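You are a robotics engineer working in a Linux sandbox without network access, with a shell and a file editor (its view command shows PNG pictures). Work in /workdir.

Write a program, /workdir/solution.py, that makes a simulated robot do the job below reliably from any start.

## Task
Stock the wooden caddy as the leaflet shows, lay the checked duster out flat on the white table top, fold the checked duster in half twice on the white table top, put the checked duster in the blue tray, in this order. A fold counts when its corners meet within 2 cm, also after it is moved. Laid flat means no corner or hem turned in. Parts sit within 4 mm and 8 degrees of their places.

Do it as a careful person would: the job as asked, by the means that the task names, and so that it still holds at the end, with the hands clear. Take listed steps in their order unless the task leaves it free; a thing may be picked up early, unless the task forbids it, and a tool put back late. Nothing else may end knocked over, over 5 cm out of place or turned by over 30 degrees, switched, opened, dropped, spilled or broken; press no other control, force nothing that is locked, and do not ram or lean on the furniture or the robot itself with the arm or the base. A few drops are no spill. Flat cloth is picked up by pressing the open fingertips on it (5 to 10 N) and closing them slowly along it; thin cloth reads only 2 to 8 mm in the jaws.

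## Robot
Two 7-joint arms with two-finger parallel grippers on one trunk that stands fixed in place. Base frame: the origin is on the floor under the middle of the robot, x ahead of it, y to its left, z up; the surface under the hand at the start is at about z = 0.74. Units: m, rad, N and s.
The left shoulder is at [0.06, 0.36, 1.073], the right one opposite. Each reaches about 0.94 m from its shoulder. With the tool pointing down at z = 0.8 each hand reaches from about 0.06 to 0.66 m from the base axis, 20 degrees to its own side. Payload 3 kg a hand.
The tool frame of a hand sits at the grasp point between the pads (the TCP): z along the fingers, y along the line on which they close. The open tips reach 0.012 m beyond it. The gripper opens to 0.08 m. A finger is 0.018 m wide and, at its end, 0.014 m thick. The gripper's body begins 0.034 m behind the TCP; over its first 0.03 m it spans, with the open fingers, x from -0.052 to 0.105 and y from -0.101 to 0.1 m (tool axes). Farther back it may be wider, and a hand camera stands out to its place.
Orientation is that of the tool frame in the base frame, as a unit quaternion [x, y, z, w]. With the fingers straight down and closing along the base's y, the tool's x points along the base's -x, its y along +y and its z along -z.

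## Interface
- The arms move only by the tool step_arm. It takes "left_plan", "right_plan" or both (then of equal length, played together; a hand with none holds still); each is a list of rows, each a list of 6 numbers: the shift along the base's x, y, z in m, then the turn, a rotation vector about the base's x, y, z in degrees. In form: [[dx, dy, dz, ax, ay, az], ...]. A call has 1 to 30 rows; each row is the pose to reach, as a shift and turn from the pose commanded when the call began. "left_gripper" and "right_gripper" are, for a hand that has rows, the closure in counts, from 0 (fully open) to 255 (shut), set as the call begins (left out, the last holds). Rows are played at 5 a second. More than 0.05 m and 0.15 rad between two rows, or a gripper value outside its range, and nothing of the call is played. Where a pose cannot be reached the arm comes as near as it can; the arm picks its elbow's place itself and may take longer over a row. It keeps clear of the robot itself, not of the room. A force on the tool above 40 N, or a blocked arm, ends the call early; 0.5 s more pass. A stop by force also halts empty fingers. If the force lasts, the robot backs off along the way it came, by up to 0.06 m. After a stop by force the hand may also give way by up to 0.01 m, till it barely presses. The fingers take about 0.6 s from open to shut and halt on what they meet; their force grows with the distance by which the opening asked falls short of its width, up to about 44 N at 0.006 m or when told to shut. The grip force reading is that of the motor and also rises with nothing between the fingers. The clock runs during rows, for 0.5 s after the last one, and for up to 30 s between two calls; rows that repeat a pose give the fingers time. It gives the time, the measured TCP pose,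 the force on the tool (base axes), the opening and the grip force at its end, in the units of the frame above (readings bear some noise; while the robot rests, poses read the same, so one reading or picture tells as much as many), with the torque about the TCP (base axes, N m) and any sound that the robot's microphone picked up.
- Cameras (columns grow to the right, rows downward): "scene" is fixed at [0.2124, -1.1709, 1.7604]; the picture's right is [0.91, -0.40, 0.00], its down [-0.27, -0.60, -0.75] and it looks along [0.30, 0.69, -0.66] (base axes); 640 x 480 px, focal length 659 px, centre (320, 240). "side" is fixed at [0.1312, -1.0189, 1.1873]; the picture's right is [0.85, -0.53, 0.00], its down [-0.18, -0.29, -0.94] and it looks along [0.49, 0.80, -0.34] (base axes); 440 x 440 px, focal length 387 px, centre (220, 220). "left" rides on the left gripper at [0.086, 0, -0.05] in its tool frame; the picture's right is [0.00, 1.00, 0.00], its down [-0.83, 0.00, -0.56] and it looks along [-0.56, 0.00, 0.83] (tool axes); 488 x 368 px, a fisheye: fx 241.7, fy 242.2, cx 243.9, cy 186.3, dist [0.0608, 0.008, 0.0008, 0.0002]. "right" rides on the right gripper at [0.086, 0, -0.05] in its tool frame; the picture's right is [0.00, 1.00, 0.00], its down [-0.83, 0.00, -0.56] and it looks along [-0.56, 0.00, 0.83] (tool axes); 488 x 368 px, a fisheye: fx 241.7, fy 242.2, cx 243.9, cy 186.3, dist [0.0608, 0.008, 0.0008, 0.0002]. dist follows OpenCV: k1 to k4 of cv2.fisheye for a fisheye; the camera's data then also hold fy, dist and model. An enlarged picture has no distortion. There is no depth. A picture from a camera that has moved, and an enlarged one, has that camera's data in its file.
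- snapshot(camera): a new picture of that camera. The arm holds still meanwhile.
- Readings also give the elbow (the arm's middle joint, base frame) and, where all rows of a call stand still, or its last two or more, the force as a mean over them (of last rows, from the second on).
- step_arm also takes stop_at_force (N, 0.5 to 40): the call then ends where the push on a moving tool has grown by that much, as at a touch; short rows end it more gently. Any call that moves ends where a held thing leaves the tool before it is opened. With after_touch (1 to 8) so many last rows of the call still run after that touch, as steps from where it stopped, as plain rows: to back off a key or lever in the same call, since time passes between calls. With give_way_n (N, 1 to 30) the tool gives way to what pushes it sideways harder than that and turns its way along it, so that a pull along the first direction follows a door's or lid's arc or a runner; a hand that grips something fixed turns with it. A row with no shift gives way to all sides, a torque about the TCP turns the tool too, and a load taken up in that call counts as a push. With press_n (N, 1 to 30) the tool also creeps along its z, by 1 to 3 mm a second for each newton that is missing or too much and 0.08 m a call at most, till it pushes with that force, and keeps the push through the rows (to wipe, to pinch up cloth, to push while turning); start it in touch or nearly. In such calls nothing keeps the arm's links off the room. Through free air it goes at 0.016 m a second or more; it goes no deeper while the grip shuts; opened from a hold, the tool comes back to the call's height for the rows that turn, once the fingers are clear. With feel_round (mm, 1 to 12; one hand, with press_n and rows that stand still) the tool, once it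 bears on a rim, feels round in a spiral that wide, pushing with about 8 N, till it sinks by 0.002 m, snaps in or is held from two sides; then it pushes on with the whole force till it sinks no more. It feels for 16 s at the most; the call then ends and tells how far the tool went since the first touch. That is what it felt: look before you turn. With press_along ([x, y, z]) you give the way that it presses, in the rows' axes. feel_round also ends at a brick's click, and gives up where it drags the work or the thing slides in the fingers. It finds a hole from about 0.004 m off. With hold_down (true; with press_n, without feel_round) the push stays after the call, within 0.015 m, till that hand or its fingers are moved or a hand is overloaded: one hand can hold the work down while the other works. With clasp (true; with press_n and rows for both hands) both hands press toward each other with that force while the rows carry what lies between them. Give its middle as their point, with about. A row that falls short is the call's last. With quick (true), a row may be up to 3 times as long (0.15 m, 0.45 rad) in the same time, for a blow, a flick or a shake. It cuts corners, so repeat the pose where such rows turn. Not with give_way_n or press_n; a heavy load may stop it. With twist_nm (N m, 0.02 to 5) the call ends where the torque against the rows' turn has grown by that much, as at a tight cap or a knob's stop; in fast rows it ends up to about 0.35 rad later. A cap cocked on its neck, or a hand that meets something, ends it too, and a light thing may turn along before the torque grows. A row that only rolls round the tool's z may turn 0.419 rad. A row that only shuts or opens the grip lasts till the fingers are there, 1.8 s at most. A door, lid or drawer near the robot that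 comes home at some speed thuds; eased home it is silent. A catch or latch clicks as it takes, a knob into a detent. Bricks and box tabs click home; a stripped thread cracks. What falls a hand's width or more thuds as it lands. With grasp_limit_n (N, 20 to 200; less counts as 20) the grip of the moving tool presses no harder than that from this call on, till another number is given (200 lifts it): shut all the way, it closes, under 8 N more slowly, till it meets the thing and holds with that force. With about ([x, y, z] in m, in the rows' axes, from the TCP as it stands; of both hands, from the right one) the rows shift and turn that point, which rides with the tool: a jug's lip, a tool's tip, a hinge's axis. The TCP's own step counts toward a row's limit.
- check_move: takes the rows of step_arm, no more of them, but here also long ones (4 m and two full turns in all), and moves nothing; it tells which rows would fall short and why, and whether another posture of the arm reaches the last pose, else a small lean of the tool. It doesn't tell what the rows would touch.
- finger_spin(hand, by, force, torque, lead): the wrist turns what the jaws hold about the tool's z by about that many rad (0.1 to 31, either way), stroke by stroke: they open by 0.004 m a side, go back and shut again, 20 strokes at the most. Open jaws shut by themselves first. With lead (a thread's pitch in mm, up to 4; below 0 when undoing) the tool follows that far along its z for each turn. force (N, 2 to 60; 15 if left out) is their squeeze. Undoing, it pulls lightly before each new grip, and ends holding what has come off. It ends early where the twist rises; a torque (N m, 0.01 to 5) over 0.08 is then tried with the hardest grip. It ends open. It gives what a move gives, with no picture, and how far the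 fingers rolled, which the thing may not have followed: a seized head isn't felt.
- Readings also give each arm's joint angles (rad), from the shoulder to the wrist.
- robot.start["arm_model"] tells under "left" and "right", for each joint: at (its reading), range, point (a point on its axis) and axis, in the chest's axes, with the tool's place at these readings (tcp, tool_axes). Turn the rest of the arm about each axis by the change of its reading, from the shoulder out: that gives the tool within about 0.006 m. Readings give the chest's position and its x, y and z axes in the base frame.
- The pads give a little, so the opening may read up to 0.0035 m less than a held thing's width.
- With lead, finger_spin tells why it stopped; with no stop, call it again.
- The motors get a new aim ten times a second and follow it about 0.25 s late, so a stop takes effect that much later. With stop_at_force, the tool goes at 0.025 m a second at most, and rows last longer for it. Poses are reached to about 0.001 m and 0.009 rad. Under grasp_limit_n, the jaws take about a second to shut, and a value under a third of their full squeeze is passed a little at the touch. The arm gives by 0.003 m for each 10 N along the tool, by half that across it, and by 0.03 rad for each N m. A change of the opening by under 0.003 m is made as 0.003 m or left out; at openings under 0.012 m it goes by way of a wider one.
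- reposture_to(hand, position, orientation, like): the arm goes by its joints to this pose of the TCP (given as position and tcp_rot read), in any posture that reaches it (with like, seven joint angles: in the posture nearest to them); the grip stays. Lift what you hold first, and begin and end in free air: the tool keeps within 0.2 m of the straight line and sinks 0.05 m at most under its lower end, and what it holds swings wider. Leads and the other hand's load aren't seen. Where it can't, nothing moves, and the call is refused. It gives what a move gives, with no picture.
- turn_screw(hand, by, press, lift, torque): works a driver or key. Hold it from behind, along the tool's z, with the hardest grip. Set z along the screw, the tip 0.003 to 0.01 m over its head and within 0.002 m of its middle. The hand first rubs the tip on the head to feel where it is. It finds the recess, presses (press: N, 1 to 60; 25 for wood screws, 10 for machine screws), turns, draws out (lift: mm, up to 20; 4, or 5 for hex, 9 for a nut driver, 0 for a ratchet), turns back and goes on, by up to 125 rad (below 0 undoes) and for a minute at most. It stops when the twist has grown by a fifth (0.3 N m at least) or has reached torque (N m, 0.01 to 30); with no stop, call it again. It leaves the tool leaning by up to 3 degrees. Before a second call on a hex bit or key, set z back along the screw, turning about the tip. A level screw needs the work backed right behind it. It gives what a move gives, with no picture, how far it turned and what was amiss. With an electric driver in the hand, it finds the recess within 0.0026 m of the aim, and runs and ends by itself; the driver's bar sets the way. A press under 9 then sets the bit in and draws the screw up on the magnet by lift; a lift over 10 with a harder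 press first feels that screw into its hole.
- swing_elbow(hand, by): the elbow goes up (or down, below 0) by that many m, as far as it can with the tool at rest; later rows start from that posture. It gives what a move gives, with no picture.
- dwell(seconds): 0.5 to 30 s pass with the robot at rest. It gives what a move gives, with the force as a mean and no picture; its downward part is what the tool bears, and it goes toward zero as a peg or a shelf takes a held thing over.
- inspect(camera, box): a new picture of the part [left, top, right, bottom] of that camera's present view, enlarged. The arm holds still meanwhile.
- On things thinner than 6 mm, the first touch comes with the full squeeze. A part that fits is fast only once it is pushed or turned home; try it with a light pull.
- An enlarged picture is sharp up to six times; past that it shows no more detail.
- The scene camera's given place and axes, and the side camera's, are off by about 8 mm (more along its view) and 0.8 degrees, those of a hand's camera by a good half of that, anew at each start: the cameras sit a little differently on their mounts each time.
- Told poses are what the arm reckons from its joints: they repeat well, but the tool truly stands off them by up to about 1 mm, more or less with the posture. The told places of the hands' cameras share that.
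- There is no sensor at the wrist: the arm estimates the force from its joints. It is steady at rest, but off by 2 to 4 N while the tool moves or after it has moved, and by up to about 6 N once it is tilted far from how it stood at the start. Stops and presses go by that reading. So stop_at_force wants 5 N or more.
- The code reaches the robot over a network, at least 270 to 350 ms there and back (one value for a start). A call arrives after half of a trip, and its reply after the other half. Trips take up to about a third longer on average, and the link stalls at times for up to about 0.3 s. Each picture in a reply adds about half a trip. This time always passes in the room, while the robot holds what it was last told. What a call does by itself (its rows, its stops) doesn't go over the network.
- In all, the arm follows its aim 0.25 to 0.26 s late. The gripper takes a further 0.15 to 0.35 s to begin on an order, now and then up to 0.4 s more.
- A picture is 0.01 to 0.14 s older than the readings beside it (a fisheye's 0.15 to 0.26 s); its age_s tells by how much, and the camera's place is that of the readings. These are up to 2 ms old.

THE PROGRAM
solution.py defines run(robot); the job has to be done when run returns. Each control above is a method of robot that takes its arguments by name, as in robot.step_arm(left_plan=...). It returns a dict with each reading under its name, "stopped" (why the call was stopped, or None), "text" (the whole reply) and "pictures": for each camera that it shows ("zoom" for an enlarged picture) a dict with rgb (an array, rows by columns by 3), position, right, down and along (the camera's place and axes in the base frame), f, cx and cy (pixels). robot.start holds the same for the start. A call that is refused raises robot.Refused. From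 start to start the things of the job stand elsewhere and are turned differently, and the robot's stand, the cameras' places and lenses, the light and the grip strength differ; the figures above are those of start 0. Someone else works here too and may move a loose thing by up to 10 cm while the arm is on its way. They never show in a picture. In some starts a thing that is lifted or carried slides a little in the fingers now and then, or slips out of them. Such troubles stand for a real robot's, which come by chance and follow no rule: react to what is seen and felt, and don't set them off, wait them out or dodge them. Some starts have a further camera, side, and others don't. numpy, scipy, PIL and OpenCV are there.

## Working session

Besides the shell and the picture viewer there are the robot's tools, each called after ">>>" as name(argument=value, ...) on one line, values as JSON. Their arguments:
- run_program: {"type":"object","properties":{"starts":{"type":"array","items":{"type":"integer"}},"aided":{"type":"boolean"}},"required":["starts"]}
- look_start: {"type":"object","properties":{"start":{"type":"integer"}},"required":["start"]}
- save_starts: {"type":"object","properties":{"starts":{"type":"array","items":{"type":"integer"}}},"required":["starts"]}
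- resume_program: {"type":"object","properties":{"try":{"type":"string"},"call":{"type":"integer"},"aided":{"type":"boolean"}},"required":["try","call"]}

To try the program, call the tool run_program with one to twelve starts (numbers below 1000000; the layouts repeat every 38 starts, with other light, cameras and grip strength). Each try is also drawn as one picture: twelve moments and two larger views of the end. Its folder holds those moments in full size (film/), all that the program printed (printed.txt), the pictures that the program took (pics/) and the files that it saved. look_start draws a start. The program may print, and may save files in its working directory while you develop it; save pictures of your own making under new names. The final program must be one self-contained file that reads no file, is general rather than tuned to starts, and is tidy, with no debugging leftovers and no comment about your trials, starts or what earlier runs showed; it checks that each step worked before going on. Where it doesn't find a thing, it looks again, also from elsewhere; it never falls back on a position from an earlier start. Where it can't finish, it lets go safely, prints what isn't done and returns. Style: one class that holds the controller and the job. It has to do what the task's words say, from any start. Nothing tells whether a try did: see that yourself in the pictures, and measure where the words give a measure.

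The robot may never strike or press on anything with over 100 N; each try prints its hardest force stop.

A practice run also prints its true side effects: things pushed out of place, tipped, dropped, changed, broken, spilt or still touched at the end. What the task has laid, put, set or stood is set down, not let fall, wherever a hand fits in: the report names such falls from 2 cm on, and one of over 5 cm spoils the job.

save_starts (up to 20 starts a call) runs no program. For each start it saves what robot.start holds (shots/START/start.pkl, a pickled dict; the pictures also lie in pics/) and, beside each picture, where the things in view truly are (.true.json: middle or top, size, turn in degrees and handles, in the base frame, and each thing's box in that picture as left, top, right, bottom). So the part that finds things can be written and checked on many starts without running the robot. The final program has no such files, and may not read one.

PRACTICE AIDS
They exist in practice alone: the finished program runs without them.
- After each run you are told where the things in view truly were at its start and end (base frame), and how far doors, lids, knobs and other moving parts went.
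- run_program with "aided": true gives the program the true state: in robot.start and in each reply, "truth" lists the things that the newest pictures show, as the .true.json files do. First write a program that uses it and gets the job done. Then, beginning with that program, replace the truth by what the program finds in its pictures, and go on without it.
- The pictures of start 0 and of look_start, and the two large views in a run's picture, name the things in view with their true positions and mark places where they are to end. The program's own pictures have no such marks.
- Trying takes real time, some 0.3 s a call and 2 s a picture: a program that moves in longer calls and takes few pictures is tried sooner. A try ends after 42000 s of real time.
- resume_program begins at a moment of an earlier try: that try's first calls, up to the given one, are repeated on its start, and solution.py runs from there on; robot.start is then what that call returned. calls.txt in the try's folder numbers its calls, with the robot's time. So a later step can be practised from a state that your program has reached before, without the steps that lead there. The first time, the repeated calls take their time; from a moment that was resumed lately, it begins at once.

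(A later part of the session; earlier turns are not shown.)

```bash
cd /workdir && cat src/c_control.py
```

```text
class Job:
    """The controller of the two arms, and the job that it does.

    A step that cannot go on raises RuntimeError; its caller tries again or gives up.
    """

    def __init__(self, robot):
        self.robot = robot
        self.readings = dict(robot.start)
        self.arms = {hand: self.arm_model(hand) for hand in HANDS}
        self.aim = {hand: self.pose(hand) for hand in HANDS}
        self.mount = {hand: np.eye(4) for hand in HANDS}
        self.rest, self.gains, self.saved = {}, {}, {}
        self.table = self.tray = self.leaflet = self.caddy = self.duster = self.duster_view = None
        self.loose, self.seated, self.heap, self.blocked = [], [], [], []
        self.folded = False
        self.dice = np.random.default_rng(0)
        self.load = {hand: np.empty((0, 4)) for hand in HANDS}

    # ------------------------------------------------------------ readings and moves

    def pose(self, hand):
        """The measured pose of a hand."""
        return rigid(Rotation.from_quat(self.readings[hand + "_tcp_rot"]).as_matrix(),
                     self.readings[hand + "_position"])

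    def joints(self, hand):
        """The measured joint angles of an arm."""
        return np.array(self.readings[hand + "_joint angles"], float)

    def opening(self, hand):
        """The measured gap between a hand's pads."""
        return float(self.readings[hand + "_gripper_width"])

    def order(self, control, **arguments):
        """Call one of the robot's controls and keep its readings."""
        try:
            reply = getattr(self.robot, control)(**arguments)
        except self.robot.Refused as refusal:
            raise RuntimeError(f"{control} was refused: {refusal}") from refusal
        self.readings.update(reply)
        return reply

    def move(self, paths, step=0.04, settle=0, opening=None, exact=True, **options):
        """Take hands along straight lines through their waypoints, in step.

        Returns whether a touch ended the move. Without options that ask for
        touch, a stop raises RuntimeError, and so does a missed goal of an exact move.
        """
        rows = subdivide({hand: np.array([[self.aim[hand], *path, *path[-1:] * settle]])
                          for hand, path in paths.items()}, step, 0.14)
        for first in range(1, next(iter(rows.values())).shape[1], 30):
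            arguments = dict(options)
            for hand in paths:
                poses, start = rows[hand][0, first:first + 30], self.aim[hand]
                arguments[hand + "_plan"] = np.hstack([poses[:, :3, 3] - start[:3, 3],
                                                       np.degrees(turn_between(start, poses))]).tolist()
                if opening is not None:
                    arguments[hand + "_gripper"] = int(round(255 * (1 - opening / FULL_OPEN)))
            reply = self.order("step_arm", **arguments)
            short = "out of reach" in reply["text"]
            for hand in paths:
                strayed = reply["stopped"] or short or "press_n" in options
                self.aim[hand] = self.pose(hand) if strayed else rows[hand][0, first:first + 30][-1]
            if (short and exact) or (reply["stopped"] and not {"stop_at_force", "press_n"} & set(options)):
                raise RuntimeError(reply["stopped"] or "a pose was out of reach")
            if reply["stopped"]:
                return True
        return False

    def set_jaws(self, hands, opening, **options):
        """Open or shut the jaws of hands that stay where they are. Returns whether a touch cut that short."""
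        return self.move({hand: [self.aim[hand]] for hand in hands}, opening=opening, **options)

    def route(self, hand, postures, goal):
        """The room on, and the stations of, an arm's best way to the joint angles goal from the arms' postures."""
        start, other = postures[hand], postures[OTHER[hand]]
        if np.abs(goal - start).max() < 0.02:
            return 1.0, []
        ends = np.array([start, goal])
        routes = [[]]
        for rise in (0.07, 0.16):
            raised = np.array([shifted(pose, rise) for pose in self.flange(hand, ends)])
            above = self.solve(hand, ends, raised, 8)[0]
            routes += [[above[0]], [above[1]], [above[0], above[1]]]
        if hand in self.rest:
            routes += [[self.rest[hand]], [above[0], self.rest[hand], above[1]]]
        rooms = [self.route_room(hand, [start, *route, goal], other) for route in routes]
        chosen = next(route for route, room in zip(routes, rooms) if room >= min(0.025, max(rooms) - 0.002))
        return max(rooms) - min(0.002, self.route_room(hand, [start, start], other) - 0.002), [*chosen, goal]

    def stations(self, orders):
        """The way through free air by the first roomy one of orders, all lists of (hand, joint angles), or None."""
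        best, most = None, 0.0
        for order in orders:
            postures, stations, least = {hand: self.joints(hand) for hand in HANDS}, [], 1.0
            for hand, goal in order:
                room, route = self.route(hand, postures, goal)
                postures[hand], least = goal, min(least, room)
                stations += [(hand, posture) for posture in route]
            if least >= most:
                best, most = stations, least + 0.003
            if most > 0.02:
                break
        return best

    def travel(self, *orders):
        """Take the arms through free air by one of orders. Where they are hemmed in, they draw back first."""
        for _ in range(3):
            stations = self.stations(orders)
            if stations is not None:
                try:
                    for hand, posture in stations:
                        self.reposture(hand, posture)
                    return
                except RuntimeError as trouble:
                    if not isinstance(trouble.__cause__, self.robot.Refused):
                        raise
            self.draw_back()
        raise RuntimeError("the arms have no free way")

    def draw_back(self):
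        """Raise the hands over the things on the table and take them a little toward where they wait."""
        paths = {}
        for hand, posture in self.rest.items():
            way, up = (self.flange(hand, posture[None])[0] - self.aim[hand])[:2, 3], max(CARRY_Z - self.aim[hand][2, 3], 0)
            paths[hand] = [shifted(self.aim[hand], up), shifted(self.aim[hand], up + 0.02, min(length(way), 0.08) * unit(way))]
        if paths:
            self.move(paths)

    def reposture(self, hand, posture):
        """Turn an arm's joints evenly to a posture, in two legs if the tool would swing wide."""
        joints = np.linspace(self.joints(hand), posture, 13)
        poses = self.flange(hand, joints)
        tips = poses[:, :3, 3]
        if (min(tips[[0, -1], 2]) - tips[:, 2].min() > 0.035
                or length(tips - np.linspace(tips[0], tips[-1], 13)).max() > 0.15):
            self.reposture(hand, joints[6])
        reply = self.order("reposture_to", hand=hand, position=tips[-1].tolist(), like=posture.tolist(),
                           orientation=Rotation.from_matrix(poses[-1, :3, :3]).as_quat().tolist())
        self.aim[hand] = self.pose(hand) if reply["stopped"] else poses[-1]
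        if reply["stopped"]:
            raise RuntimeError(reply["stopped"])

    def park(self, hand):
        """Draw an arm back to its own side, clear of the work."""
        if hand not in self.rest:
            shoulder, side = self.arms[hand]["points"][0, :2], SIDE[hand]
            choices = [(abs(swing - 0.6) + 4 * reach,
                        [tool_pose(at_height(shoulder + reach * heading(side * swing), TABLE_Z + 0.3), side * swing)])
                       for swing in np.arange(-0.6, 0.9, 0.15) for reach in (0.33, 0.39)]
            found = self.plan({hand: choices}, margin=0.04)
            if found is None:
                raise RuntimeError(f"the {hand} arm has no place to wait")
            self.rest[hand] = found[hand]["posture"]
        self.travel([(hand, self.rest[hand])])

    # ------------------------------------------------------------ arm model and planning

    def arm_model(self, hand):
        """The joints of an arm in the base frame, and balls that fill its links."""
        told = self.robot.start["arm_model"][hand]
        chest = rigid(np.transpose(self.robot.start["chest axes"]), self.robot.start["chest position"])
        points, axes = transform(chest, told["point"]), unit(np.array(told["axis"]) @ chest[:3, :3].T)
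        tool = chest @ rigid(Rotation.from_matrix(np.transpose(told["tool_axes"])).as_matrix(), told["tcp"])
        upper = unit(points[2] - points[1])
        fore = axes[4] * np.sign(axes[4] @ (points[4] - points[3]))
        inward, fingers = -SIDE[hand] * axes[5], tool[:3, 2]
        hub = tool[:3, 3] + fingers * ((points[5] - tool[:3, 3]) @ fingers)
        balls = [(2, points[1] + along * upper, 0.06) for along in (0.12, 0.22)]
        balls += [(3, points[3] + across * axes[3], 0.057) for across in (-0.06, 0.0, 0.06)]
        balls += [(4, points[4] - back * fore + across * inward, radius) for back, across, radius in (
            (0.29, 0.0, 0.06), (0.22, 0.0, 0.06), (0.17, 0.045, 0.05), (0.12, 0.075, 0.038),
            (0.07, 0.085, 0.038), (0.0, 0.08, 0.052), (0.0, 0.04, 0.05), (0.0, -0.005, 0.05))]
        balls += [(5, hub + along * fingers, 0.047) for along in (-0.035, 0.0, 0.04, 0.075)]
        low, high = np.transpose(told["range"])
        return {"zero": np.array(told["at"]), "low": low + 0.04, "high": high - 0.04, "points": points, "axes": axes,
                "tool": tool, "links": np.array([ball[0] for ball in balls]),
                "balls": np.array([[*ball[1], ball[2]] for ball in balls])}

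    @staticmethod
    def gripper_balls(opening):
        """Balls (x, y, z, radius in the tool frame) that fill the gripper; the fingers come first."""
        fingers = [(0.0, side * (opening / 2 + out), z, radius)
                   for out, z, radius in ((0.007, 0.004, 0.0085), (0.008, -0.008, 0.009),
                                          (0.013, -0.02, 0.01), (0.016, -0.032, 0.012)) for side in (-1, 1)]
        body = [(0.0, y, -0.057, 0.023) for y in np.linspace(-0.081, 0.081, 9)]
        body += [(0.0, y, -0.09, 0.026) for y in np.linspace(-0.078, 0.078, 5)]
        fittings = [(-0.034, 0.0, -0.064, 0.024), (0.089, 0.0, -0.067, 0.021), (0.056, 0.0, -0.087, 0.014),
                    (-0.048, 0.048, -0.135, 0.026), (-0.048, -0.048, -0.135, 0.026)]
        return np.array(fingers + body + fittings)

    def link_frames(self, hand, joints):
        """How each link has moved from the model's posture, for rows of joint angles."""
        arm = self.arms[hand]
        turns = (joints - arm["zero"])[..., None] * arm["axes"]
        frames = np.zeros((len(joints), 7, 4, 4))
        frames[..., :3, :3] = Rotation.from_rotvec(turns.reshape(-1, 3)).as_matrix().reshape(-1, 7, 3, 3)
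        frames[..., :3, 3] = arm["points"] - np.einsum("nkij,kj->nki", frames[..., :3, :3], arm["points"])
        frames[..., 3, 3] = 1
        for k in range(1, 7):
            frames[:, k] = frames[:, k - 1] @ frames[:, k]
        return frames

    def flange(self, hand, joints):
        """The tool poses for rows of joint angles."""
        return self.link_frames(hand, joints)[:, 6] @ self.arms[hand]["tool"]

    def body(self, hand, joints, opening, laden=False):
        """Centres (per row of joint angles) and radii of the balls of gripper, arm and, if laden, what it holds."""
        arm, gripper = self.arms[hand], self.gripper_balls(opening)
        gripper = np.vstack([gripper, self.load[hand]]) if laden else gripper
        centres = np.vstack([transform(arm["tool"], gripper[:, :3]), arm["balls"][:, :3]])
        frames = self.link_frames(hand, joints)[:, np.r_[np.full(len(gripper), 6), arm["links"]], :3]
        return (np.einsum("nkij,kj->nki", frames[..., :3], centres) + frames[..., 3],
                np.r_[gripper[:, 3], arm["balls"][:, 3]])

    def solve(self, hand, joints, goals, rounds):
        """Move rows of joint angles by the least change toward poses; also tells which get there."""
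        arm = self.arms[hand]
        for remaining in range(rounds, -1, -1):
            frames = self.link_frames(hand, joints)
            tools = frames[:, 6] @ arm["tool"]
            error = np.hstack([goals[:, :3, 3] - tools[:, :3, 3], 0.3 * turn_between(tools, goals)])
            if remaining == 0 or np.abs(error).max() < 1e-5:
                break
            axes = np.einsum("nkij,kj->nki", frames[..., :3, :3], arm["axes"])
            points = np.einsum("nkij,kj->nki", frames[..., :3, :3], arm["points"]) + frames[..., :3, 3]
            rates = np.concatenate([np.cross(axes, tools[:, None, :3, 3] - points), 0.3 * axes], 2)
            normal = rates.transpose(0, 2, 1) @ rates + 1e-4 * np.eye(6)
            change = (rates @ np.linalg.solve(normal, error[..., None]))[..., 0]
            change /= np.maximum(np.abs(change).max(1, keepdims=True) / 0.5, 1)
            joints = np.clip(joints + change, arm["low"], arm["high"])
        wrist = frames[:, 4, :3, :3] @ arm["points"][4] + frames[:, 4, :3, 3]
        return joints, (length(error) < 0.001) & (length(wrist - arm["points"][0]) < 0.711)

    def obstacles(self, without=None):
        """All that the arms must keep off but the table top; without is a part to leave out."""
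        found = [block([*to_base(self.table, way * (TABLE_HALF + WALL_GAP + 2)), self.table[2]], (2, 2), 3.0)
                 for way in np.eye(2)]
        if self.leaflet is None:
            found.append(block([*to_base(self.table, [0.22, 0]), self.table[2]], (0.12, TABLE_HALF[1]),
                               TABLE_Z + LEAFLET_HEIGHT))
        for share in np.linspace(0, 1, 8, endpoint=False) if self.leaflet is not None else ():
            front = share * LEAFLET_SETBACK
            found.append(block([*to_base(self.leaflet, [(front + LEAFLET_DEPTH) / 2, 0]), self.leaflet[2]],
                               ((LEAFLET_DEPTH - front) / 2, LEAFLET_HALF_WIDTH),
                               TABLE_Z + (share + 0.125) * LEAFLET_HEIGHT))
        for way in np.vstack([np.eye(2), -np.eye(2)]) if self.tray is not None else ():
            found.append(block([*to_base(self.tray, way * (TRAY_HALF - 0.002)), self.tray[2]],
                               np.where(way, 0.002, TRAY_HALF), TABLE_Z + TRAY_HEIGHT))
        return found + self.caddy_obstacles(without)

    def room(self, centres, radii, obstacles):
        """How far rows of balls keep from obstacles, from the robot's stand and, the fingers apart, from the table."""
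        tops = gap([block(self.table, TABLE_HALF, TABLE_Z), block((0, 0, 0), STAND_HALF, TABLE_Z + 0.01)], centres) - radii
        columns = [block([*arm["points"][0, :2], 0], (0, 0), arm["points"][0, 2] - 0.1, COLUMN_RADIUS)
                   for arm in self.arms.values()]
        return np.minimum((gap([*obstacles, *columns], centres) - radii).min(-1), tops[..., 8:].min(-1))

    @staticmethod
    def room_between(first, second):
        """How far two arms, each given as centres and radii, keep apart beyond what the robot demands."""
        distance = length(first[0][..., :, None, :] - second[0][..., None, :, :])
        return (distance - first[1][:, None] - second[1]).min((-1, -2)) - 0.025

    def route_room(self, hand, postures, other):
        """The least room on an arm's way by the joints through postures, the other arm being in a posture."""
        joints = np.vstack([np.linspace(start, end, 24) for start, end in zip(postures, postures[1:])])
        centres, radii = body = self.body(hand, joints, self.opening(hand), laden=True)
        return min(self.room(*body, self.obstacles()).min(), (centres[..., 2] - radii).min() - TABLE_Z,
                   self.room_between(body, self.body(OTHER[hand], other[None], FULL_OPEN)).min())

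    def trace(self, hand, paths, elbows):
        """The joint angles along finely cut paths, and which of the paths the arm can follow."""
        side, first = SIDE[hand], paths[:, 0]
        toward = bearing(first[:, :2, 3] - 0.2 * first[:, :2, 2] - self.arms[hand]["points"][0, :2])
        roll = side * (bearing(first[:, :2, 1] - leftward(first[:, :2, 0])) - np.pi / 2 - toward)
        middle = (self.arms[hand]["low"][6] + self.arms[hand]["high"][6]) / 2
        joints = np.tile([0.0, 0.4, 0.0, 1.9, 0.0, 0.9, 0.0], (len(paths), 1))
        joints[:, 0], joints[:, 2] = -side * toward - 0.8 * elbows, elbows
        joints[:, 6] = middle + wrap(roll - middle)
        joints, able = self.solve(hand, joints, first, 14)
        course = np.repeat(joints[:, None], paths.shape[1], 1)
        for k in range(1, paths.shape[1]):
            live = np.flatnonzero(able)
            if len(live):
                course[live, k], able[live] = self.solve(hand, course[live, k - 1], paths[live, k], 3)
        return course, able

    def plan(self, choices, opening=FULL_OPEN, margin=0.01, obstacles=None, swings=(0.0, -0.7, 0.7)):
        """The cheapest of each hand's (cost, waypoints) choices that the arms can follow together.

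        Gives, per hand, the choice's index, path, cost and starting posture, or None.
        """
        obstacles = self.obstacles() if obstacles is None else obstacles
        fine = subdivide({hand: np.array([path for _, path in options]) for hand, options in choices.items()},
                         0.06, 0.35)
        ranked = {}
        for hand, options in choices.items():
            index, elbows = np.tile(np.arange(len(options)), len(swings)), np.repeat(swings, len(options))
            course, able = self.trace(hand, fine[hand][index], elbows)
            if not able.any():
                return None
            course, index, elbows = course[able], index[able], elbows[able]
            centres, radii = self.body(hand, course.reshape(-1, 7), opening)
            centres = centres.reshape(*course.shape[:2], -1, 3)
            room = self.room(centres, radii, obstacles).min(1)
            cost = (np.array([options[i][0] for i in index]) + 0.2 * np.abs(elbows)
                    + 40 * np.maximum(margin + 0.012 - room, 0) + 0.02 * length(course[:, 0] - self.joints(hand)))
            ranked[hand] = [{"index": index[i], "path": options[index[i]][1], "cost": cost[i],
                             "posture": course[i, 0], "body": (centres[i], radii)}
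                            for i in np.argsort(cost) if room[i] >= margin][:40]
        for picks in sorted(itertools.product(*ranked.values()), key=lambda ps: sum(p["cost"] for p in ps)):
            bodies = [pick["body"] for pick in picks]
            idle = OTHER[next(iter(choices))]
            if len(picks) == 1:
                bodies.append(self.body(idle, self.rest.get(idle, self.joints(idle))[None], FULL_OPEN))
            if self.room_between(*[(c[:1], r) for c, r in bodies]).min() > 0.005 \
                    and self.room_between(*bodies).min() > 0.005:
                return dict(zip(choices, picks))
        return None

    @staticmethod
    def cost_of(plan):
        """What a plan costs in all."""
        return sum(way["cost"] for way in plan.values())

    def cheapest(self, plans):
        """The cheapest of plans, of which some may be None."""
        best = min(filter(None, plans), key=self.cost_of, default=None)
        if best is None:
            raise RuntimeError("no hand can get there")
        return best

    def take_up(self, plan):
        """Bring the arms to the start of a plan; an arm that has no part in it waits aside."""
        for hand in HANDS:
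            if hand not in plan:
                self.park(hand)
        orders = list(itertools.permutations([(hand, way["posture"]) for hand, way in plan.items()]))
        self.travel(*orders, *([(order[-1][0], self.rest[order[-1][0]]), *order] for order in orders))
```

```bash
cd /workdir && cat src/j_fold.py src/k_run.py
```

```text
    # ------------------------------------------------------------ folding

    @staticmethod
    def ridge_grip(left, right):
        """The hold and the grip of two hands that pinch up one ridge at two spots."""
        ahead = unit(leftward(right - left))
        return (np.array([*(left + right) / 2, bearing(ahead), PINCH_Z + 0.007]),
                {hand: np.array([0.0, SIDE[hand] * length(left - right) / 2, np.pi / 2]) for hand in HANDS})

    def see_edge(self, outline):
        """Correct the table's place by where the last view of the duster shows its near edge."""
        widths = to_local(self.table, self.duster)[1] + np.arange(-0.3, 0.3, 0.005)
        points = at_height(grid([-TABLE_HALF[0]], widths), 0.0)
        points = points[length(to_base(self.table, points[:, :2])[:, None] - outline).min(1) > 0.015]
        pose, share = fit_edges(self.duster_view, np.stack([points, points + [0, 0.001, 0]], 1),
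                                upright(at_height(self.table, TABLE_Z), self.table[2]), [0.01, 0, 0, 0, 0, 0.01], (9, 5, 3))
        print("  edge", to_local(self.table, pose[:2, 3])[0], bearing(pose[:2, 0]) - self.table[2], share)
        if share > 0.5:
            self.table = np.array([*pose[:2, 3], bearing(pose[:2, 0])])

    def see_sheet(self, half):
        """The corners of the duster as a sheet of these half sides, anticlockwise; the second and the third are its nearer end."""
        outline = self.see_duster()
        self.see_edge(outline)
        corners = corners_of(outline, half)
        return np.roll(corners, 2 * ((corners[0] - corners[1]) @ heading(self.table[2] - 0.7) < 0), 0)

    def plan_shove(self, start, goal, half):
        """Plan to press on a sheet with both hands and slide it from one place to another."""
        turn, (along, across) = wrap(goal[2] - start[2]), np.maximum(half - 0.05, 0.085)
        shares = np.linspace(0, 1, 2 + int(abs(turn) / 0.2))[:, None]
        places = start + shares * [*(goal - start)[:2], turn] + [*heading(self.table[2]), 0] * np.sqrt(shares - shares ** 2) * half[1]
        rows = np.c_[places, np.full(len(places), PINCH_Z + 0.009)]
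        pairs = [[(back * along, across, np.pi / 2), (back * along, -across, np.pi / 2)] for back in (-1, -0.6, -0.3, 0) if abs(turn) < 0.4]
        if abs(turn) > 2.5:
            return self.cheapest([self.plan_pinches(tracks_of({hand: np.array([0, 0, np.pi / 2])}, rows), FULL_OPEN, pressed=range(len(rows))) for hand in HANDS])
        for pair, way in itertools.product([*pairs, [(along, 0, 0), (-along, 0, 0)]], (1, -1)):
            tracks = tracks_of(dict(zip(HANDS, np.array(pair[::way]))), rows)
            plan = (tracks["left"] - tracks["right"])[:, 1].mean() > 0 and self.plan_pinches(tracks, FULL_OPEN, pressed=range(len(rows)))
            if plan:
                return plan
        return None

    def shove(self, start, goal, half):
        """Slide a sheet of these half sides from one place to another."""
        plan = self.cheapest([self.plan_shove(start, goal, half)])
        self.come_down(plan, FULL_OPEN)
        push = {"press_n": 8, "press_along": [0, 0, -1]}
        self.nudge(dict.fromkeys(plan, (0, 0)), settle=4, **push)
        self.move({hand: [shifted(pose, self.aim[hand][2, 3] - pose[2, 3]) for pose in way["path"][2:-1]]
                   for hand, way in plan.items()}, 0.012, settle=2, **push)
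        self.ease_off(plan, 8)
        self.withdraw(plan)
        self.duster = goal[:2]

    def plan_fold(self, corners, stagger=0.0):
        """Plan to hook up a sheet's near hem at the table's edge, carry it over and lay it on the far one."""
        choices, ahead = {}, heading(self.table[2])
        span = (corners[0] - corners[1] + corners[3] - corners[2]) / 2
        for hand, near, far in zip(HANDS, corners[1:3], corners[::3]):
            inward = -SIDE[hand] * leftward(ahead)
            edge = near + HOOK_INSET * inward - (to_local(self.table, near)[0] + TABLE_HALF[0]) * ahead
            way = ((far - edge) @ ahead - HOOK_DEPTH) * ahead + (span @ inward) * inward + stagger * leftward(ahead)
            choices[hand] = []
            for yaw, lean in grid([-np.pi / 2, np.pi / 2], [0.0, 0.2, 0.4]):
                hook = [tool_pose(at_height(edge + depth * ahead, TABLE_Z + up), self.table[2] + yaw, HOOK_TILT * ahead + lean * inward)
                        for depth, up in HOOK_TRACK]
                carry = [self.reaching(hand, at_height(edge + share * way + more * ahead, PINCH_Z + up), self.table[2] + yaw,
                                       -lean * SIDE[hand] * np.sign(yaw))
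                         for share, more, up in ((0, 0.04, 0.035), (0.5, 0.0, 0.49 * length(way)), (1, -0.03, 0.04), (1, 0.0, 0.01), (1, 0.035, 0.011), (1, 0.035, HOVER))]
                choices[hand].append((lean, hook + carry))
        return self.plan(choices, FULL_OPEN, 0.0, swings=(0.0, -0.5, 0.5, -1.0, 1.0, -1.4, 1.4))

    def fold_spot(self, half):
        """A place for a sheet of these half sides, its near hem just over the table's edge, at which the hands can fold it."""
        middle = to_local(self.table, [0.55, 0.0])[1]
        for place in self.on_table([half[0] - OVERHANG - TABLE_HALF[0]], sorted(np.arange(-0.3, 0.3, 0.03), key=lambda along: abs(along - middle)), [0.0]):
            corners = to_base(place, rectangle(half))
            if self.free_room(along_sides(corners), 1).min() > 0.03 and self.plan_fold(corners):
                return place
        raise RuntimeError("there is no place at which the hands can fold it")

    def fold(self, half, stagger=0.0):
        """Fold the duster, a sheet of these half sides, across its length."""
        goal = self.fold_spot(half)
        for attempt in range(6):
            corners = self.see_sheet(half)
            overhangs = -TABLE_HALF[0] - to_local(self.table, corners[1:3])[:, 0]
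            print("  overhangs", overhangs * 1000)
            if np.abs(overhangs - OVERHANG).max() < 0.002 + 0.0003 * attempt and length(corners.mean(0) - goal[:2]) < 0.02:
                break
            hem = np.array([*corners[1:3].mean(0), bearing(leftward(corners[2] - corners[1]))])
            edge = to_base(self.table, [-TABLE_HALF[0] - OVERHANG, to_local(self.table, goal)[1], self.table[2]])
            self.shove(*(to_base(place, [half[0], 0.0, place[2]]) for place in (hem, edge)), half)
        else:
            raise RuntimeError("it would not lie along the table's edge")
        plan = self.cheapest([self.plan_fold(corners, stagger)])
        self.take_up(plan)
        self.note_fold("start", plan)
        self.follow(plan, 0, 2, 0.015, opening=FULL_OPEN)
        self.follow(plan, 2, 5, 0.004)
        for k, opening in enumerate(np.linspace(FULL_OPEN, 0.0, 5)[1:], 5):
            self.follow(plan, k, k + 1, 0.003, opening=opening, grasp_limit_n=200)
        self.note_fold("shut", plan)
        self.check_hold(plan)
        self.folded = True
        self.follow(plan, 9, -2, 0.012)
        self.note_fold("over", plan)
        self.set_jaws(plan, 0.03)
        self.follow(plan, -2, -1, 0.01)
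        self.withdraw(plan)
        self.note_fold("end", plan)
        self.duster = to_base(goal, [half[0] / 2, 0.0])

    def see_folded(self, half):
        """The corners of the folded duster. Its size must be what layers that meet give it."""
        corners = corners_of(self.see_duster(), half)
        excess = length(corners - np.roll(corners, -1, 0)) - np.tile(2 * half, 2)
        print("  excess", excess * 1000)
        if np.abs(excess - 0.003).max() > 0.013:
            raise RuntimeError("its corners do not meet")
        return corners

    # ------------------------------------------------------------ the tray

    def plan_drag(self, goal):
        """Plan to take the tray by one of its walls and draw it to a place."""
        start, self.tray = self.tray, None
        rows = np.array([[*place, TABLE_Z + TRAY_HEIGHT - 0.008]
                         for place in (start, (*goal[:2], start[2] + wrap(2 * (goal[2] - start[2])) / 2))])
        plans = [self.plan_pinches(tracks_of({hand: np.array([*heading(way) * (TRAY_HALF - 0.002), way + np.pi / 2])},
                                             rows), 0.04, pressed=())
                 for hand in HANDS for way in np.arange(0, 4, 1 + within(start, TRAY_HALF, self.duster)) * np.pi / 2]
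        self.tray = start
        return self.cheapest(plans)

    def see_tray(self):
        """Find the tray anew, from close by or, failing that, over the whole table."""
        view = self.look_at(self.tray, 0.36, slant=0.15)
        if not (view is not None and self.find_tray([view]) or self.find_tray(self.survey())):
            raise RuntimeError("the tray was not found")

    def drag_tray(self, goal):
        """Draw the tray over the table to a place, and see that it stands there."""
        for _ in range(4):
            if length(self.tray[:2] - goal[:2]) < 0.015 and abs(wrap(2 * (self.tray[2] - goal[2]))) < 0.2:
                return
            plan = self.plan_drag(goal)
            self.take_up(plan)
            self.move({hand: [way["path"][0], shifted(way["path"][1], 0.03)] for hand, way in plan.items()}, opening=0.04)
            if not self.follow(plan, 1, 2, 0.005, stop_at_force=8):
                self.set_jaws(plan, 0.0, grasp_limit_n=200)
                self.follow(plan, 2, 3, 0.02)
                self.tray = goal
            self.let_go(plan, 0.04)
            self.see_tray()
        raise RuntimeError("the tray would not go to its place")

    def plan_stow(self, corners, tray):
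        """Plan to pinch the folded duster behind its last fold and draw it in over the near rim of a tray."""
        right, left = max((corners[:2], corners[2:]), key=lambda side: side.sum(0) @ heading(self.table[2]))
        yaw = bearing(leftward(right - left))
        edge = to_base([*left, yaw], [0.0, to_local([*left, yaw], corners.mean(0))[1], yaw])
        hold, grip = self.ridge_grip(*to_base(edge, [[-0.05, way * (DUSTER_HALF[0] / 2 - 0.022)] for way in (1, -1)]))
        yaw += wrap(2 * (tray[2] - yaw)) / 2
        wall = to_base([*tray[:2], yaw], [-TRAY_HALF[0], 0.0, yaw])
        rows = [[*to_base(place, [ahead, 0.0, place[2]]), PINCH_Z + up] for place, ahead, up in (
            (hold, 0.0, 0.007), (hold, -0.018, 0.05), (hold, -0.03, 0.116), (wall, -0.04, 0.116), (wall, -0.04, 0.071),
            (wall, 0.0, 0.066), (wall, 0.04, 0.04), (wall, 0.09, 0.03), (wall, 0.19, 0.028), (wall, 0.172, 0.011))]
        now, self.tray = self.tray, tray
        plan = self.plan_pinches(tracks_of(grip, np.array(rows)), FULL_OPEN, pressed=(0, -1))
        self.tray = now
        return plan

    def stow(self, corners, home):
        """Put the folded duster in the tray: at its home if both hands get there, else beside the duster."""
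        along = to_local(self.table, corners)[:, 1].min() - TRAY_HALF[1]
        for place in [home, *self.on_table([-0.19, -0.15, -0.23], along - np.array([0.025, 0.05]), [0.0, -0.2, 0.2, -0.4])]:
            if side_gap(block(place, TRAY_HALF, 0), along_sides(corners)).min() > 0.02 and self.plan_stow(corners, place):
                break
        else:
            raise RuntimeError("the hands cannot reach into the tray")
        self.drag_tray(place)
        plan = self.cheapest([self.plan_stow(self.see_folded(DUSTER_HALF / 2), self.tray)])
        self.pinch(plan, FULL_OPEN, 12)
        self.follow(plan, 2, 6, 0.02, settle=2)
        self.check_hold(plan)
        self.follow(plan, 6, -2, 0.015)
        self.follow(plan, -2, -1, 0.008)
        self.duster = self.tray[:2]
        self.unpinch(plan, FULL_OPEN, 12)
        if not within(self.tray, TRAY_HALF + 0.005, self.see_folded(DUSTER_HALF / 2)).all():
            raise RuntimeError("it does not lie in the tray")

    # ------------------------------------------------------------ the job

    def stock_caddy(self):
        """Seat all the parts, in the leaflet's order."""
        self.get_bearings()
        for step in STOCK:
            try:
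                self.stock_part(step)
            except RuntimeError as trouble:
                raise RuntimeError(f"the {step.colour} {step.shape.name}: {trouble}") from trouble

    def put_duster_away(self, home):
        """Lay the duster flat, fold it twice and stow it. After a mishap it is laid flat anew."""
        for _ in range(6):
            corners = self.lay_flat()
            print("STAGE flat")
            try:
                corners = self.fold(corners, DUSTER_HALF[::-1] / [1, 2], FOLD_SPAN, (0.02, 0.02))
                corners = self.fold(corners, DUSTER_HALF / 2, FULL_OPEN, (0.015, 0.034), self.work_spot(0.12, 0.15))
                self.stow(corners, home)
                print("STAGE stowed", spread(TC(self)) if self.truth else 0)
                return
            except RuntimeError as trouble:
                print(f"Trouble with the duster: {trouble}")
                self.put_down()
        raise RuntimeError("it would not stay folded")

    def tidy_duster(self):
        """Draw the tray aside to make room, put the duster away in it and draw it back."""
        self.duster, self.heap = self.duster if self.heap else self.work_spot(), []
        self.see_tray()
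        home = self.home = self.tray
        self.drag_tray(self.on_table([-0.15], [-0.54], [0.0])[0])
        try:
            self.put_duster_away(home)
        finally:
            self.drag_tray(home)
        self.see_folded(DUSTER_HALF / 2)
        print("STAGE home", spread(TC(self)) if self.truth else 0)
```

```bash
cd /workdir && cat src/g_look.py src/h_cloth.py src/i_flat.py
```

```text
    # ------------------------------------------------------------ seeing the duster

    def duster_outline(self, views):
        """The duster's outline (anticlockwise, a point every 2 mm) in views, and whether the last shows it whole."""
        raster = level_grid(self.table, 0.8, 0.002, TABLE_Z + 0.002)
        layers = []
        for view in views:
            caddy = covered(view, [hull_of_block(block(self.caddy, BOARD_HALF, POST_Z))])
            layer = sample(view, raster, np.where(caddy | self.on_leaflet(view), np.float32("nan"), redness(view["image"])))
            layer[unit(view["frame"][:3, 3] - raster)[..., 2] < 0.55] = np.nan
            layers.append(layer - np.nanpercentile(layer[within(self.table, TABLE_HALF, raster) & (layer > -0.1)], 35))
        red = np.fmin.reduce(layers)
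        checks = cv2.morphologyEx(np.uint8(red > 0.09), cv2.MORPH_OPEN, disc(1))
        border = largest_patch(checks, 12)
        if len(border[0]) < 130:
            return None, False
        return evenly(raster[border][:, :2], 0.002), not ndimage.maximum_filter(np.isnan(layers[-1]), 11)[border].any()

    @staticmethod
    def sharpen(view, outline):
        """An outline drawn anew from an enlarged view, in which even the cream checks are warmer than the table."""
        raster = level_grid(outline.mean(0), 0.36, 0.0015, TABLE_Z + 0.002)
        red, green, blue = np.moveaxis(np.log(sample(view, raster, cv2.GaussianBlur(view["image"], (0, 0), 1.2)) + 8), -1, 0)
        inside = cv2.fillPoly(np.zeros(red.shape, np.uint8), [np.int32((outline - raster[0, 0, :2]) / 0.0015)], 1)
        near, tones = cv2.dilate(inside, disc(13)) > 0, np.nan_to_num(np.dstack([red - blue, -green]))
        tones -= np.median(tones[~near & (red > 4.4)], 0)
        bare = np.float32(~near & (np.abs(tones) < [0.08, 0.4]).all(-1))[..., None].repeat(2, -1)
        tones -= cv2.GaussianBlur(tones * bare, (0, 0), 12) / (cv2.GaussianBlur(bare, (0, 0), 12) + 1e-3)
        warmth, shade = np.moveaxis(tones, -1, 0)
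        warm = warmth > np.maximum(0.3 * cv2.dilate(warmth, disc(3)), np.maximum(0.35 * shade, 0.035))
        cloth = cv2.morphologyEx(np.uint8(np.where(np.isnan(red), inside, near & warm)), cv2.MORPH_OPEN, disc(1))
        return evenly(raster[largest_patch(cloth, 8)][:, :2], 0.002)

    def see_duster(self):
        """The duster's outline, seen from above where it last lay or, failing that, sought over the whole table."""
        views, outline = [], None
        for turn, beyond in ((0.0, 0.04), (0.0, 0.07), (-0.8, 0.04), (0.8, 0.0), (-1.4, 0.07)):
            yaw = self.table[2] + turn
            view = self.look_at(self.duster + beyond * heading(yaw), 0.47, slant=0.15 + 2 * beyond, yaw=yaw)
            views += [] if view is None else [view]
            outline, whole = self.duster_outline(views) if views else (None, False)
            if outline is None:
                outline, whole = self.duster_outline(self.survey(0.05 * turn))[0], False
            if outline is not None:
                self.duster = (outline.min(0) + outline.max(0)) / 2
            if whole:
                views = [self.enlarge(view, at_height(self.duster, TABLE_Z), length(outline - self.duster).max() + 0.02)]
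                outline = self.sharpen(views[0], outline)
                break
        if outline is None:
            raise RuntimeError("the duster was not found")
        self.note_duster(views, outline)
        self.duster_view = views[-1]
        return outline

    # ------------------------------------------------------------ handling cloth

    def free_room(self, points, overhang=0.0):
        """How far points lie from the things on the table and from its edge, which they may pass by overhang."""
        raster = level_grid(self.table, 0.85, 0.005, TABLE_Z)[..., :2]
        things = [block(self.tray, TRAY_HALF, TABLE_Z), *self.obstacles()]
        room = np.min([(TABLE_HALF + overhang - np.abs(to_local(self.table, raster))).min(-1),
                       *(side_gap(thing, raster) for thing in things)], 0)
        cells = np.moveaxis((points - raster[0, 0]) / 0.005, -1, 0)[::-1]
        return ndimage.map_coordinates(room, cells, order=1, cval=-1)

    def work_spot(self, left=0.0, clear=0.42):
        """The middle of the room for the duster: before the robot or to the left of that, but clear of the caddy."""
        along = min(to_local(self.table, [0.55, left])[1], to_local(self.table, self.caddy)[1] - clear)
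        return to_base(self.table, [-0.18, along])

    def reaching(self, hand, position, yaw, lean):
        """A tool pose that leans toward yaw by lean, tilted outward or inward as far as the arm needs."""
        shoulder = self.arms[hand]["points"][0]
        for tilt in np.arange(0.0, 0.9, 0.06) * np.sign(length(position[:2] - shoulder[:2]) - 0.45):
            pose = tool_pose(position, yaw, lean * heading(yaw) + tilt * unit(position[:2] - shoulder[:2]))
            hub, fingers = transform(pose, [0, 0, -0.207]) - shoulder, pose[:3, 2]
            if 0.23 < length(hub - 0.088 * unit(hub - fingers * (hub @ fingers))) < 0.695:
                break
        return pose

    def plan_pinches(self, tracks, opening, leaning=np.inf, pressed=(0,)):
        """Plan for hands to come down on the first place of their tracks, follow them and rise from the last.

        A track's rows are x, y, yaw and z; the jaws close across the yaw. A hand may lean in the first rows.
        In the pressed rows its fingertips are level, and its arm is stretched far enough to press gently.
        """
        choices = {}
        for hand, track in tracks.items():
            if (length(track[list(pressed), :2] - self.arms[hand]["points"][0, :2]) < PRESS_REACH).any():
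                return None
            choices[hand] = []
            for flip, lean in grid([0.0, np.pi], [0.0, 0.2, -0.2, 0.4, -0.4, 0.6]):
                path = [self.reaching(hand, row[[0, 1, 3]], row[2] + flip, lean * (k < leaning)) for k, row in enumerate(track)]
                path = [shifted(pose, 0.035 * abs(pose[2, 1])) for pose in path]
                for k in pressed:
                    path[k] = tool_pose(track[k, [0, 1, 3]], track[k, 2] + flip, lean * heading(track[k, 2] + flip))
                choices[hand].append((2 * abs(lean) + 20 * abs(path[0][2, 1]),
                                      [shifted(path[0], HOVER), *path, shifted(path[-1], HOVER)]))
        return self.plan(choices, opening, 0.005)

    def follow(self, plan, first, last, step, **options):
        """Take the hands through a stretch of their planned paths."""
        return self.move({hand: way["path"][first:last] for hand, way in plan.items()}, step, **options)

    def nudge(self, shifts, step=0.01, **options):
        """Shift hands, each by its own level vector and, if a third number is given, upward."""
        return self.move({hand: [shifted(self.aim[hand], sum(shift[2:]), shift)] for hand, shift in shifts.items()},
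                         step, **options)

    def bear_down(self, hands, press, opening=None, shifts=None):
        """Press the fingertips on the cloth, and work the jaws along it or slide them by shifts. The push stays."""
        push = {"press_n": press, "press_along": [0, 0, -1]}
        self.nudge(dict.fromkeys(hands, (0, 0)), settle=4, **push)
        if shifts is not None:
            self.nudge(shifts, **push)
        elif self.set_jaws(hands, opening, grasp_limit_n=200, **push):
            self.set_jaws(hands, opening)
        self.note_action()

    def ease_off(self, hands, press):
        """Take the push off the fingertips."""
        self.nudge(dict.fromkeys(hands, (0, 0, 0.005 + GIVE * press)), 0.02, settle=2)
        self.aim.update({hand: self.pose(hand) for hand in hands})

    def come_down(self, plan, opening):
        """Bring the open fingers down to the first place of a plan."""
        self.take_up(plan)
        self.move({hand: [way["path"][0], *(shifted(way["path"][1], up) for up in (0.014, 0.005, 0.0))]
                   for hand, way in plan.items()}, 0.025, opening=opening)

    def pinch(self, plan, opening, press):
        """Pinch up cloth where a plan comes down."""
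        self.come_down(plan, opening)
        self.bear_down(plan, press, 0.0)
        self.ease_off(plan, press)
        self.check_hold(plan)

    def check_hold(self, hands):
        """Make sure that hands have cloth in their jaws."""
        if min(map(self.opening, hands)) < THINNEST:
            raise RuntimeError("it is not in the fingers")

    def unpinch(self, hands, opening, press):
        """Spread a pinch out again on what lies under it, and rise."""
        self.bear_down(hands, press, opening)
        self.ease_off(hands, press)
        self.withdraw(hands)

    def withdraw(self, hands):
        """Raise hands off the cloth, and a little apart if they are two."""
        middle = np.mean([self.aim[hand][:2, 3] for hand in hands], 0)
        self.move({hand: [shifted(self.aim[hand], 0.7 * HOVER),
                          shifted(self.aim[hand], HOVER, 0.025 * unit(self.aim[hand][:2, 3] - middle))] for hand in hands}, 0.025, exact=False)

    def let_go(self, hands, opening):
        """Open the jaws and rise."""
        self.set_jaws(hands, opening)
        self.move({hand: [shifted(self.aim[hand], HOVER)] for hand in hands}, 0.025, exact=False)

    def put_down(self):
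        """After a mishap, bring what the hands still hold well over the table, lower it and let go."""
        hands = [hand for hand in HANDS if self.opening(hand) < 0.02 or self.aim[hand][2, 3] < CARRY_Z]
        if any(THINNEST < self.opening(hand) < 0.02 for hand in hands):
            spots = np.array([self.aim[hand][:3, 3] for hand in hands])
            inward = max(0.2 - TABLE_HALF[0] - to_local(self.table, spots)[:, 0].max(), 0) * heading(self.table[2])
            low = PINCH_Z + 0.03 if self.free_room(spots[:, :2] + inward, 0.2).min() > 0.1 else CARRY_Z
            sink = max(spots[:, 2].min() - low, -0.01)
            with suppress(RuntimeError):
                self.move({hand: [shifted(self.aim[hand], 0.01), *(shifted(self.aim[hand], up, inward) for up in (0.01, -sink))]
                           for hand in hands}, 0.025)
        for hand in hands:
            with suppress(RuntimeError):
                self.let_go([hand], TIP_SPAN)

    def lay_track(self, hold, end, hang, kind, heights):
        """Rows of x, y, yaw and z along which cloth is lifted at hold and drawn out flat to end.

        Either its tail is set on the table, or all of it is lowered before the table and drawn "in" over the edge.
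        heights tell how far it rises straight up, how high it is drawn along and how high that ends.
        """
        rise, low, last = heights
        if kind == "in":
            edge = to_local(self.table, end)[0] + TABLE_HALF[0]
            slope = [(edge + 0.05, hang + 0.015), (edge + 0.05, low + 0.02), (edge, low), (0.05, low)]
        else:
            slope = [(hang + DRAG, hang + 0.015), (0.6 * hang + 0.7 * DRAG, 0.7 * hang), (0.13, 0.11), (0.06, 0.05)]
        aloft = hold + (to_base(end, [-slope[0][0], 0.0, end[2]]) - hold) * [[0.0] * 3, [0.25, 0.25, 0.6], [0.6, 0.6, 1.0]]
        return np.array([*([*place, PINCH_Z + up + 0.015] for place, up in zip(aloft, (rise, (rise + 2 * hang) / 3, hang))),
                         *([*to_base(end, [-back, 0.0, end[2]]), PINCH_Z + up] for back, up in (*slope, (0.005, low), (0.0, last)))])

    def lay_ends(self, grip, hang, width, kind, goal):
        """The places to which a grip may draw cloth, and how ill each suits for room, reach and its goal.

        It is drawn "in" over the table's edge, "out" till its leading hem has passed the edge, or just "on" the table.
        """
        depth, spares, yaws = {"in": (hang + EDGE_GAP, np.arange(-0.03, 0.14, 0.01), [0]),
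                               "out": (-0.015, np.zeros(1), [180]),
                               "on": (0.04, np.arange(0.0, 0.5, 0.02), range(-180, 180, 10))}[kind]
        ends = self.on_table(depth + spares - TABLE_HALF[0], np.arange(-0.6, 0.6, 0.02), np.radians(yaws))
        cloth = grid(np.linspace(-hang - DRAG - 0.1 * (kind == "out"), 0.03, 8), np.linspace(-0.5, 0.5, 7) * width)
        room = self.free_room(to_base(ends[:, None], cloth), kind != "on").reshape(-1, 8, 7)
        costs = 2 * np.exp(-room[:, 1:].min((1, 2)) / 0.025) + 3 * length(to_base(ends, [-0.45 * hang, 0.0]) - goal)
        spares = to_local(self.table, ends)[:, 0] + TABLE_HALF[0] - depth
        costs += np.exp(-room.min((1, 2)) / 0.03) * (kind != "in") + np.maximum(5 * spares, -15 * spares) * (kind != "on")
        for (hand, pinch), (back, least, most) in itertools.product(grip.items(), (
                (0.0, 0.25, 0.815), (hang - INSET, PRESS_REACH + 0.03, 0.9), (hang + DRAG, 0.25, 0.9))):
            arm = to_base(ends, pinch[:2] - [back, 0]) - self.arms[hand]["points"][0, :2]
            costs += 30 * ((length(arm) - 0.7).clip(0) ** 2 + (least - length(arm)).clip(0) + (length(arm) > most))
            if len(grip) == 2:
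                askew = wrap(ends[:, 2] + bearing(pinch[:2]) - bearing(arm))
                costs += 100 * (0.12 + 0.2 * back - SIDE[hand] * 2 * length(pinch[:2]) * askew).clip(0) ** 2
        return ends, costs

    def plan_lay(self, grips, hang, width, opening, heights, goal=None):
        """Plan to lift cloth and draw it out flat where there is most room. Gives the cost, the plan and its end.

        grips are the (hold, grip, kinds) to choose from: the hold (x, y, yaw, z) faces the way the cloth is to be
        drawn, the grip gives each hand's pinch (x, y, yaw) in its frame, and kinds tells what each kind of lay costs.
        """
        options = []
        for hold, grip, kinds in grips:
            start = self.plan_pinches(tracks_of(grip, hold[None]), opening)
            for kind in kinds if start else ():
                ends, costs = self.lay_ends(grip, hang, width, kind, self.work_spot() if goal is None else goal)
                facing = bearing(grip["left"][:2]) - np.pi / 2 if len(grip) == 2 else -hold[2]
                turns = wrap(ends[:, 2] + facing) - wrap(hold[2] + facing)
                costs += kinds[kind] + 0.15 * np.abs(turns) + self.cost_of(start)
                for _ in range(6 if kind == "on" else 3):
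                    best = costs.argmin()
                    end = np.r_[ends[best, :2], hold[2] + turns[best]]
                    tracks = tracks_of(grip, np.vstack([hold, self.lay_track(hold[:3], end, hang, kind, heights)]))
                    options += [(costs[best], end, tracks, np.inf, kind), (costs[best] + 2, end, tracks, 3, kind)]
                    costs[length(ends[:, :2] - ends[best, :2]) + 0.15 * np.abs(turns - turns[best]) < 0.055] = np.inf
        for cost, end, tracks, leaning, kind in sorted(options, key=lambda option: option[0])[:20]:
            plan = cost < 25 and self.plan_pinches(tracks, opening, leaning)
            if plan:
                print("  lay", round(cost, 2), *tracks, end, kind, leaning, round(self.cost_of(plan), 1))
                return cost, plan, end
        raise RuntimeError("the hands cannot lay it out")

    # ------------------------------------------------------------ laying the duster flat

    def trail(self, tips, span):
        """Lift the duster by one tip, so that it untwists, and trail it out on the table."""
        grips = [(np.array([*to_base(tip[:3], [-0.04, 0.0, tip[2]]), PINCH_Z + 0.01]), {hand: np.zeros(3)}, {"on": 0.7 * rank})
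                 for rank, tip in enumerate(tips[:3]) for hand in HANDS]
        _, plan, end = self.plan_lay(grips, LONGEST_HANG, 0.14, span, (LONGEST_HANG, 0.05, 0.02))
        print("  act tr")
        self.pinch(plan, span, 8)
        self.follow(plan, 2, 6, 0.03, settle=6)
        self.follow(plan, 6, -1, 0.025)
        self.duster = to_base(end, [-0.2, 0.0])
        self.let_go(plan, TIP_SPAN)

    def plan_spread(self, hold, span):
        """Plan to lay the duster out from a hold. A whole hem is let go beyond the edge, where it cannot turn in."""
        grips = []
        for way, back in itertools.product((1, -1), (False, True)):
            place, grip = self.ridge_grip(*hold.spots[::way])
            if back:
                place[2], grip = wrap(place[2] + np.pi), {hand: -pinch for hand, pinch in grip.items()}
            grips.append((place, grip, {"out": 0.0, "in": 5.0, "on": 7.0} if hold.opened else {"in": 0.0, "on": 2.0}))
        width = max(length(hold.spots[0] - hold.spots[1]) + 2 * INSET, 2 * DUSTER_HALF[1])
        return self.plan_lay(grips, hold.hang, width, span, (0.08, 0.04, 0.012))

    def pull_taut(self, plan, station, end):
        """Draw the hands apart till the cloth between them is taut, and widen the rest of their plan to match."""
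        across = unit(self.aim["left"][:2, 3] - self.aim["right"][:2, 3])
        shifts = {}
        for hand in HANDS:
            arm = self.aim[hand][:2, 3] - self.arms[hand]["points"][0, :2]
            shifts[hand] = 0.06 * SIDE[hand] * across
            shifts[hand] *= length(arm + shifts[hand]) < max(0.72, length(arm) + 0.005)
        if self.nudge(shifts, 0.005, stop_at_force=5):
            self.nudge({hand: -0.006 * SIDE[hand] * across for hand in HANDS})
        self.check_hold(HANDS)
        print("  taut %.3f" % length(self.aim["left"][:2, 3] - self.aim["right"][:2, 3]))
        balls, choices = self.gripper_balls(TIP_SPAN), []
        for aside in np.arange(-0.08, 0.09, 0.02):
            paths = {hand: [shifted(pose, 0.0, (self.aim[hand] - way["path"][station])[:2, 3] + aside * leftward(heading(end[2])))
                            for pose in way["path"]] for hand, way in plan.items()}
            centres = np.array([transform(pose, balls[:, :3]) for path in paths.values() for pose in path[station:]])
            choices.append((min((gap(self.obstacles(), centres) - balls[:, 3]).min(), 0.01) - 0.01 * abs(aside), paths))
        for hand, path in max(choices, key=lambda choice: choice[0])[1].items():
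            plan[hand]["path"] = path

    def spread(self, hold, plan, end, span):
        """Lift the duster with both hands as planned, pull it taut between them and draw it out on the table."""
        print("  act %s%.1f" % ("W" if hold.opened else "H", hold.merit), end)
        self.pinch(plan, span, 8)
        self.follow(plan, 2, 6, 0.03, settle=2)
        self.pull_taut(plan, 5, end)
        self.note_hang()
        self.follow(plan, 6, -3, 0.02)
        self.follow(plan, -3, -1, 0.01)
        self.duster = to_base(end, [-hold.hang / 2, 0.0])
        self.let_go(plan, TIP_SPAN)

    def plan_slide(self, outline):
        """If the duster hangs open over the table's edge, a plan to press on its far corners and slide it in."""
        depths, widths = (to_local(self.table, outline) + [TABLE_HALF[0], 0.0]).T
        for back in (0.06, 0.035, 0.1, 0.14) if depths.min() < 0.006 and depths.max() > 0.13 else ():
            across = widths[np.abs(depths.max() - back - depths) < 0.02]
            if np.ptp(across) > 0.29:
                tracks, full = [], 2 * DUSTER_HALF[int(np.ptp(across) > 0.34)]
                for side in (1, -1):
                    along = (across.min() + across.max()) / 2 + side * max(np.ptp(across) / 2 - 0.045, 0.125)
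                    shift = np.clip(full + EDGE_GAP - depths[np.abs(widths - along) < 0.02].max(), 0.02, 0.1)
                    rows = np.array([[0.0, 0.0, 0.0], [shift, 0.004 * side, 0.0]]) + [depths.max() - back - TABLE_HALF[0], along, self.table[2]]
                    tracks.append(np.c_[to_base(self.table, rows), [PINCH_Z + 0.008] * 2])
                plan = self.plan_pinches(dict(zip(HANDS, tracks)), SLIDE_SPAN, pressed=(0, 1))
                if plan and self.free_room(outline + shift * heading(self.table[2]), 1).min() > 0.005:
                    return plan
        return None

    def slide(self, plan):
        """Press the fingertips on the duster and slide it as planned."""
        print("  act sl")
        self.come_down(plan, SLIDE_SPAN)
        self.bear_down(plan, 8, shifts={hand: (way["path"][2] - way["path"][1])[:2, 3] for hand, way in plan.items()})
        self.ease_off(plan, 8)
        self.withdraw(plan)

    def open_up(self, outline, marks, held, misses, chance):
        """Lift the duster and lay it down more open. What hung free the last time is better than the spots held.

        chance tells how much of the choice is left to the dice. After misses the jaws open wider, a little aside.
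        """
        def doubt(spots):
            return sum(length(spots - spot).min() < 0.07 for spot in held) ** 2 + chance * self.dice.random()

        best, most, span = None, 0.3, RETRY_SPANS[misses % len(RETRY_SPANS)]
        aside = self.dice.uniform(-0.006, 0.006, (2, 2)) * min(misses, 2)
        holds = [hold._replace(merit=hold.merit - 0.16 * (doubt(hold.spots) - chance / 2), spots=hold.spots + aside)
                 for hold in holds_of(self.duster_view, outline, marks, self.table) if not self.folded]
        print("  holds", *["%.2f%s" % (hold.merit, "W" * int(hold.opened)) for hold in holds])
        for hold in sorted(holds, key=lambda hold: -hold.merit):
            if hold.merit > most + 0.1:
                with suppress(RuntimeError):
                    cost, *how = self.plan_spread(hold, span)
                    if hold.merit - 0.08 * cost > most:
                        best, most = (hold, *how), hold.merit - 0.08 * cost
        if best is not None:
            self.spread(*best, span)
        else:
            tips = sorted(tips_of(outline), key=lambda tip: tip[3] + doubt(tip[:2]) - 10 * length(tip[:2] - self.duster))
            self.trail(tips, FULL_OPEN if self.folded else span)
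        self.folded = False

    def lay_flat(self):
        """Open the duster up till it lies flat. Gives its corners."""
        held, misses = [], 0
        for attempt in range(self.rounds):
            outline = self.see_duster()
            marks, inward = hem_marks(self.duster_view, outline), misses < 2 and self.plan_slide(outline)
            if not inward and lies_flat(outline, marks, 0.0005 * max(attempt - 8, 0)):
                print("  flat True")
                return corners_of(outline, DUSTER_HALF)
            try:
                if inward:
                    self.slide(inward)
                else:
                    self.open_up(outline, marks, held, misses, 2 * misses + 0.2 * attempt)
                held, misses = [pose[:2, 3] for pose in self.aim.values() if pose[2, 3] < CARRY_Z + HOVER and not inward], 0
            except RuntimeError as trouble:
                print(f"Trouble in laying the duster out: {trouble}")
                self.put_down()
                misses += 1
        raise RuntimeError("it would not lie flat")
```

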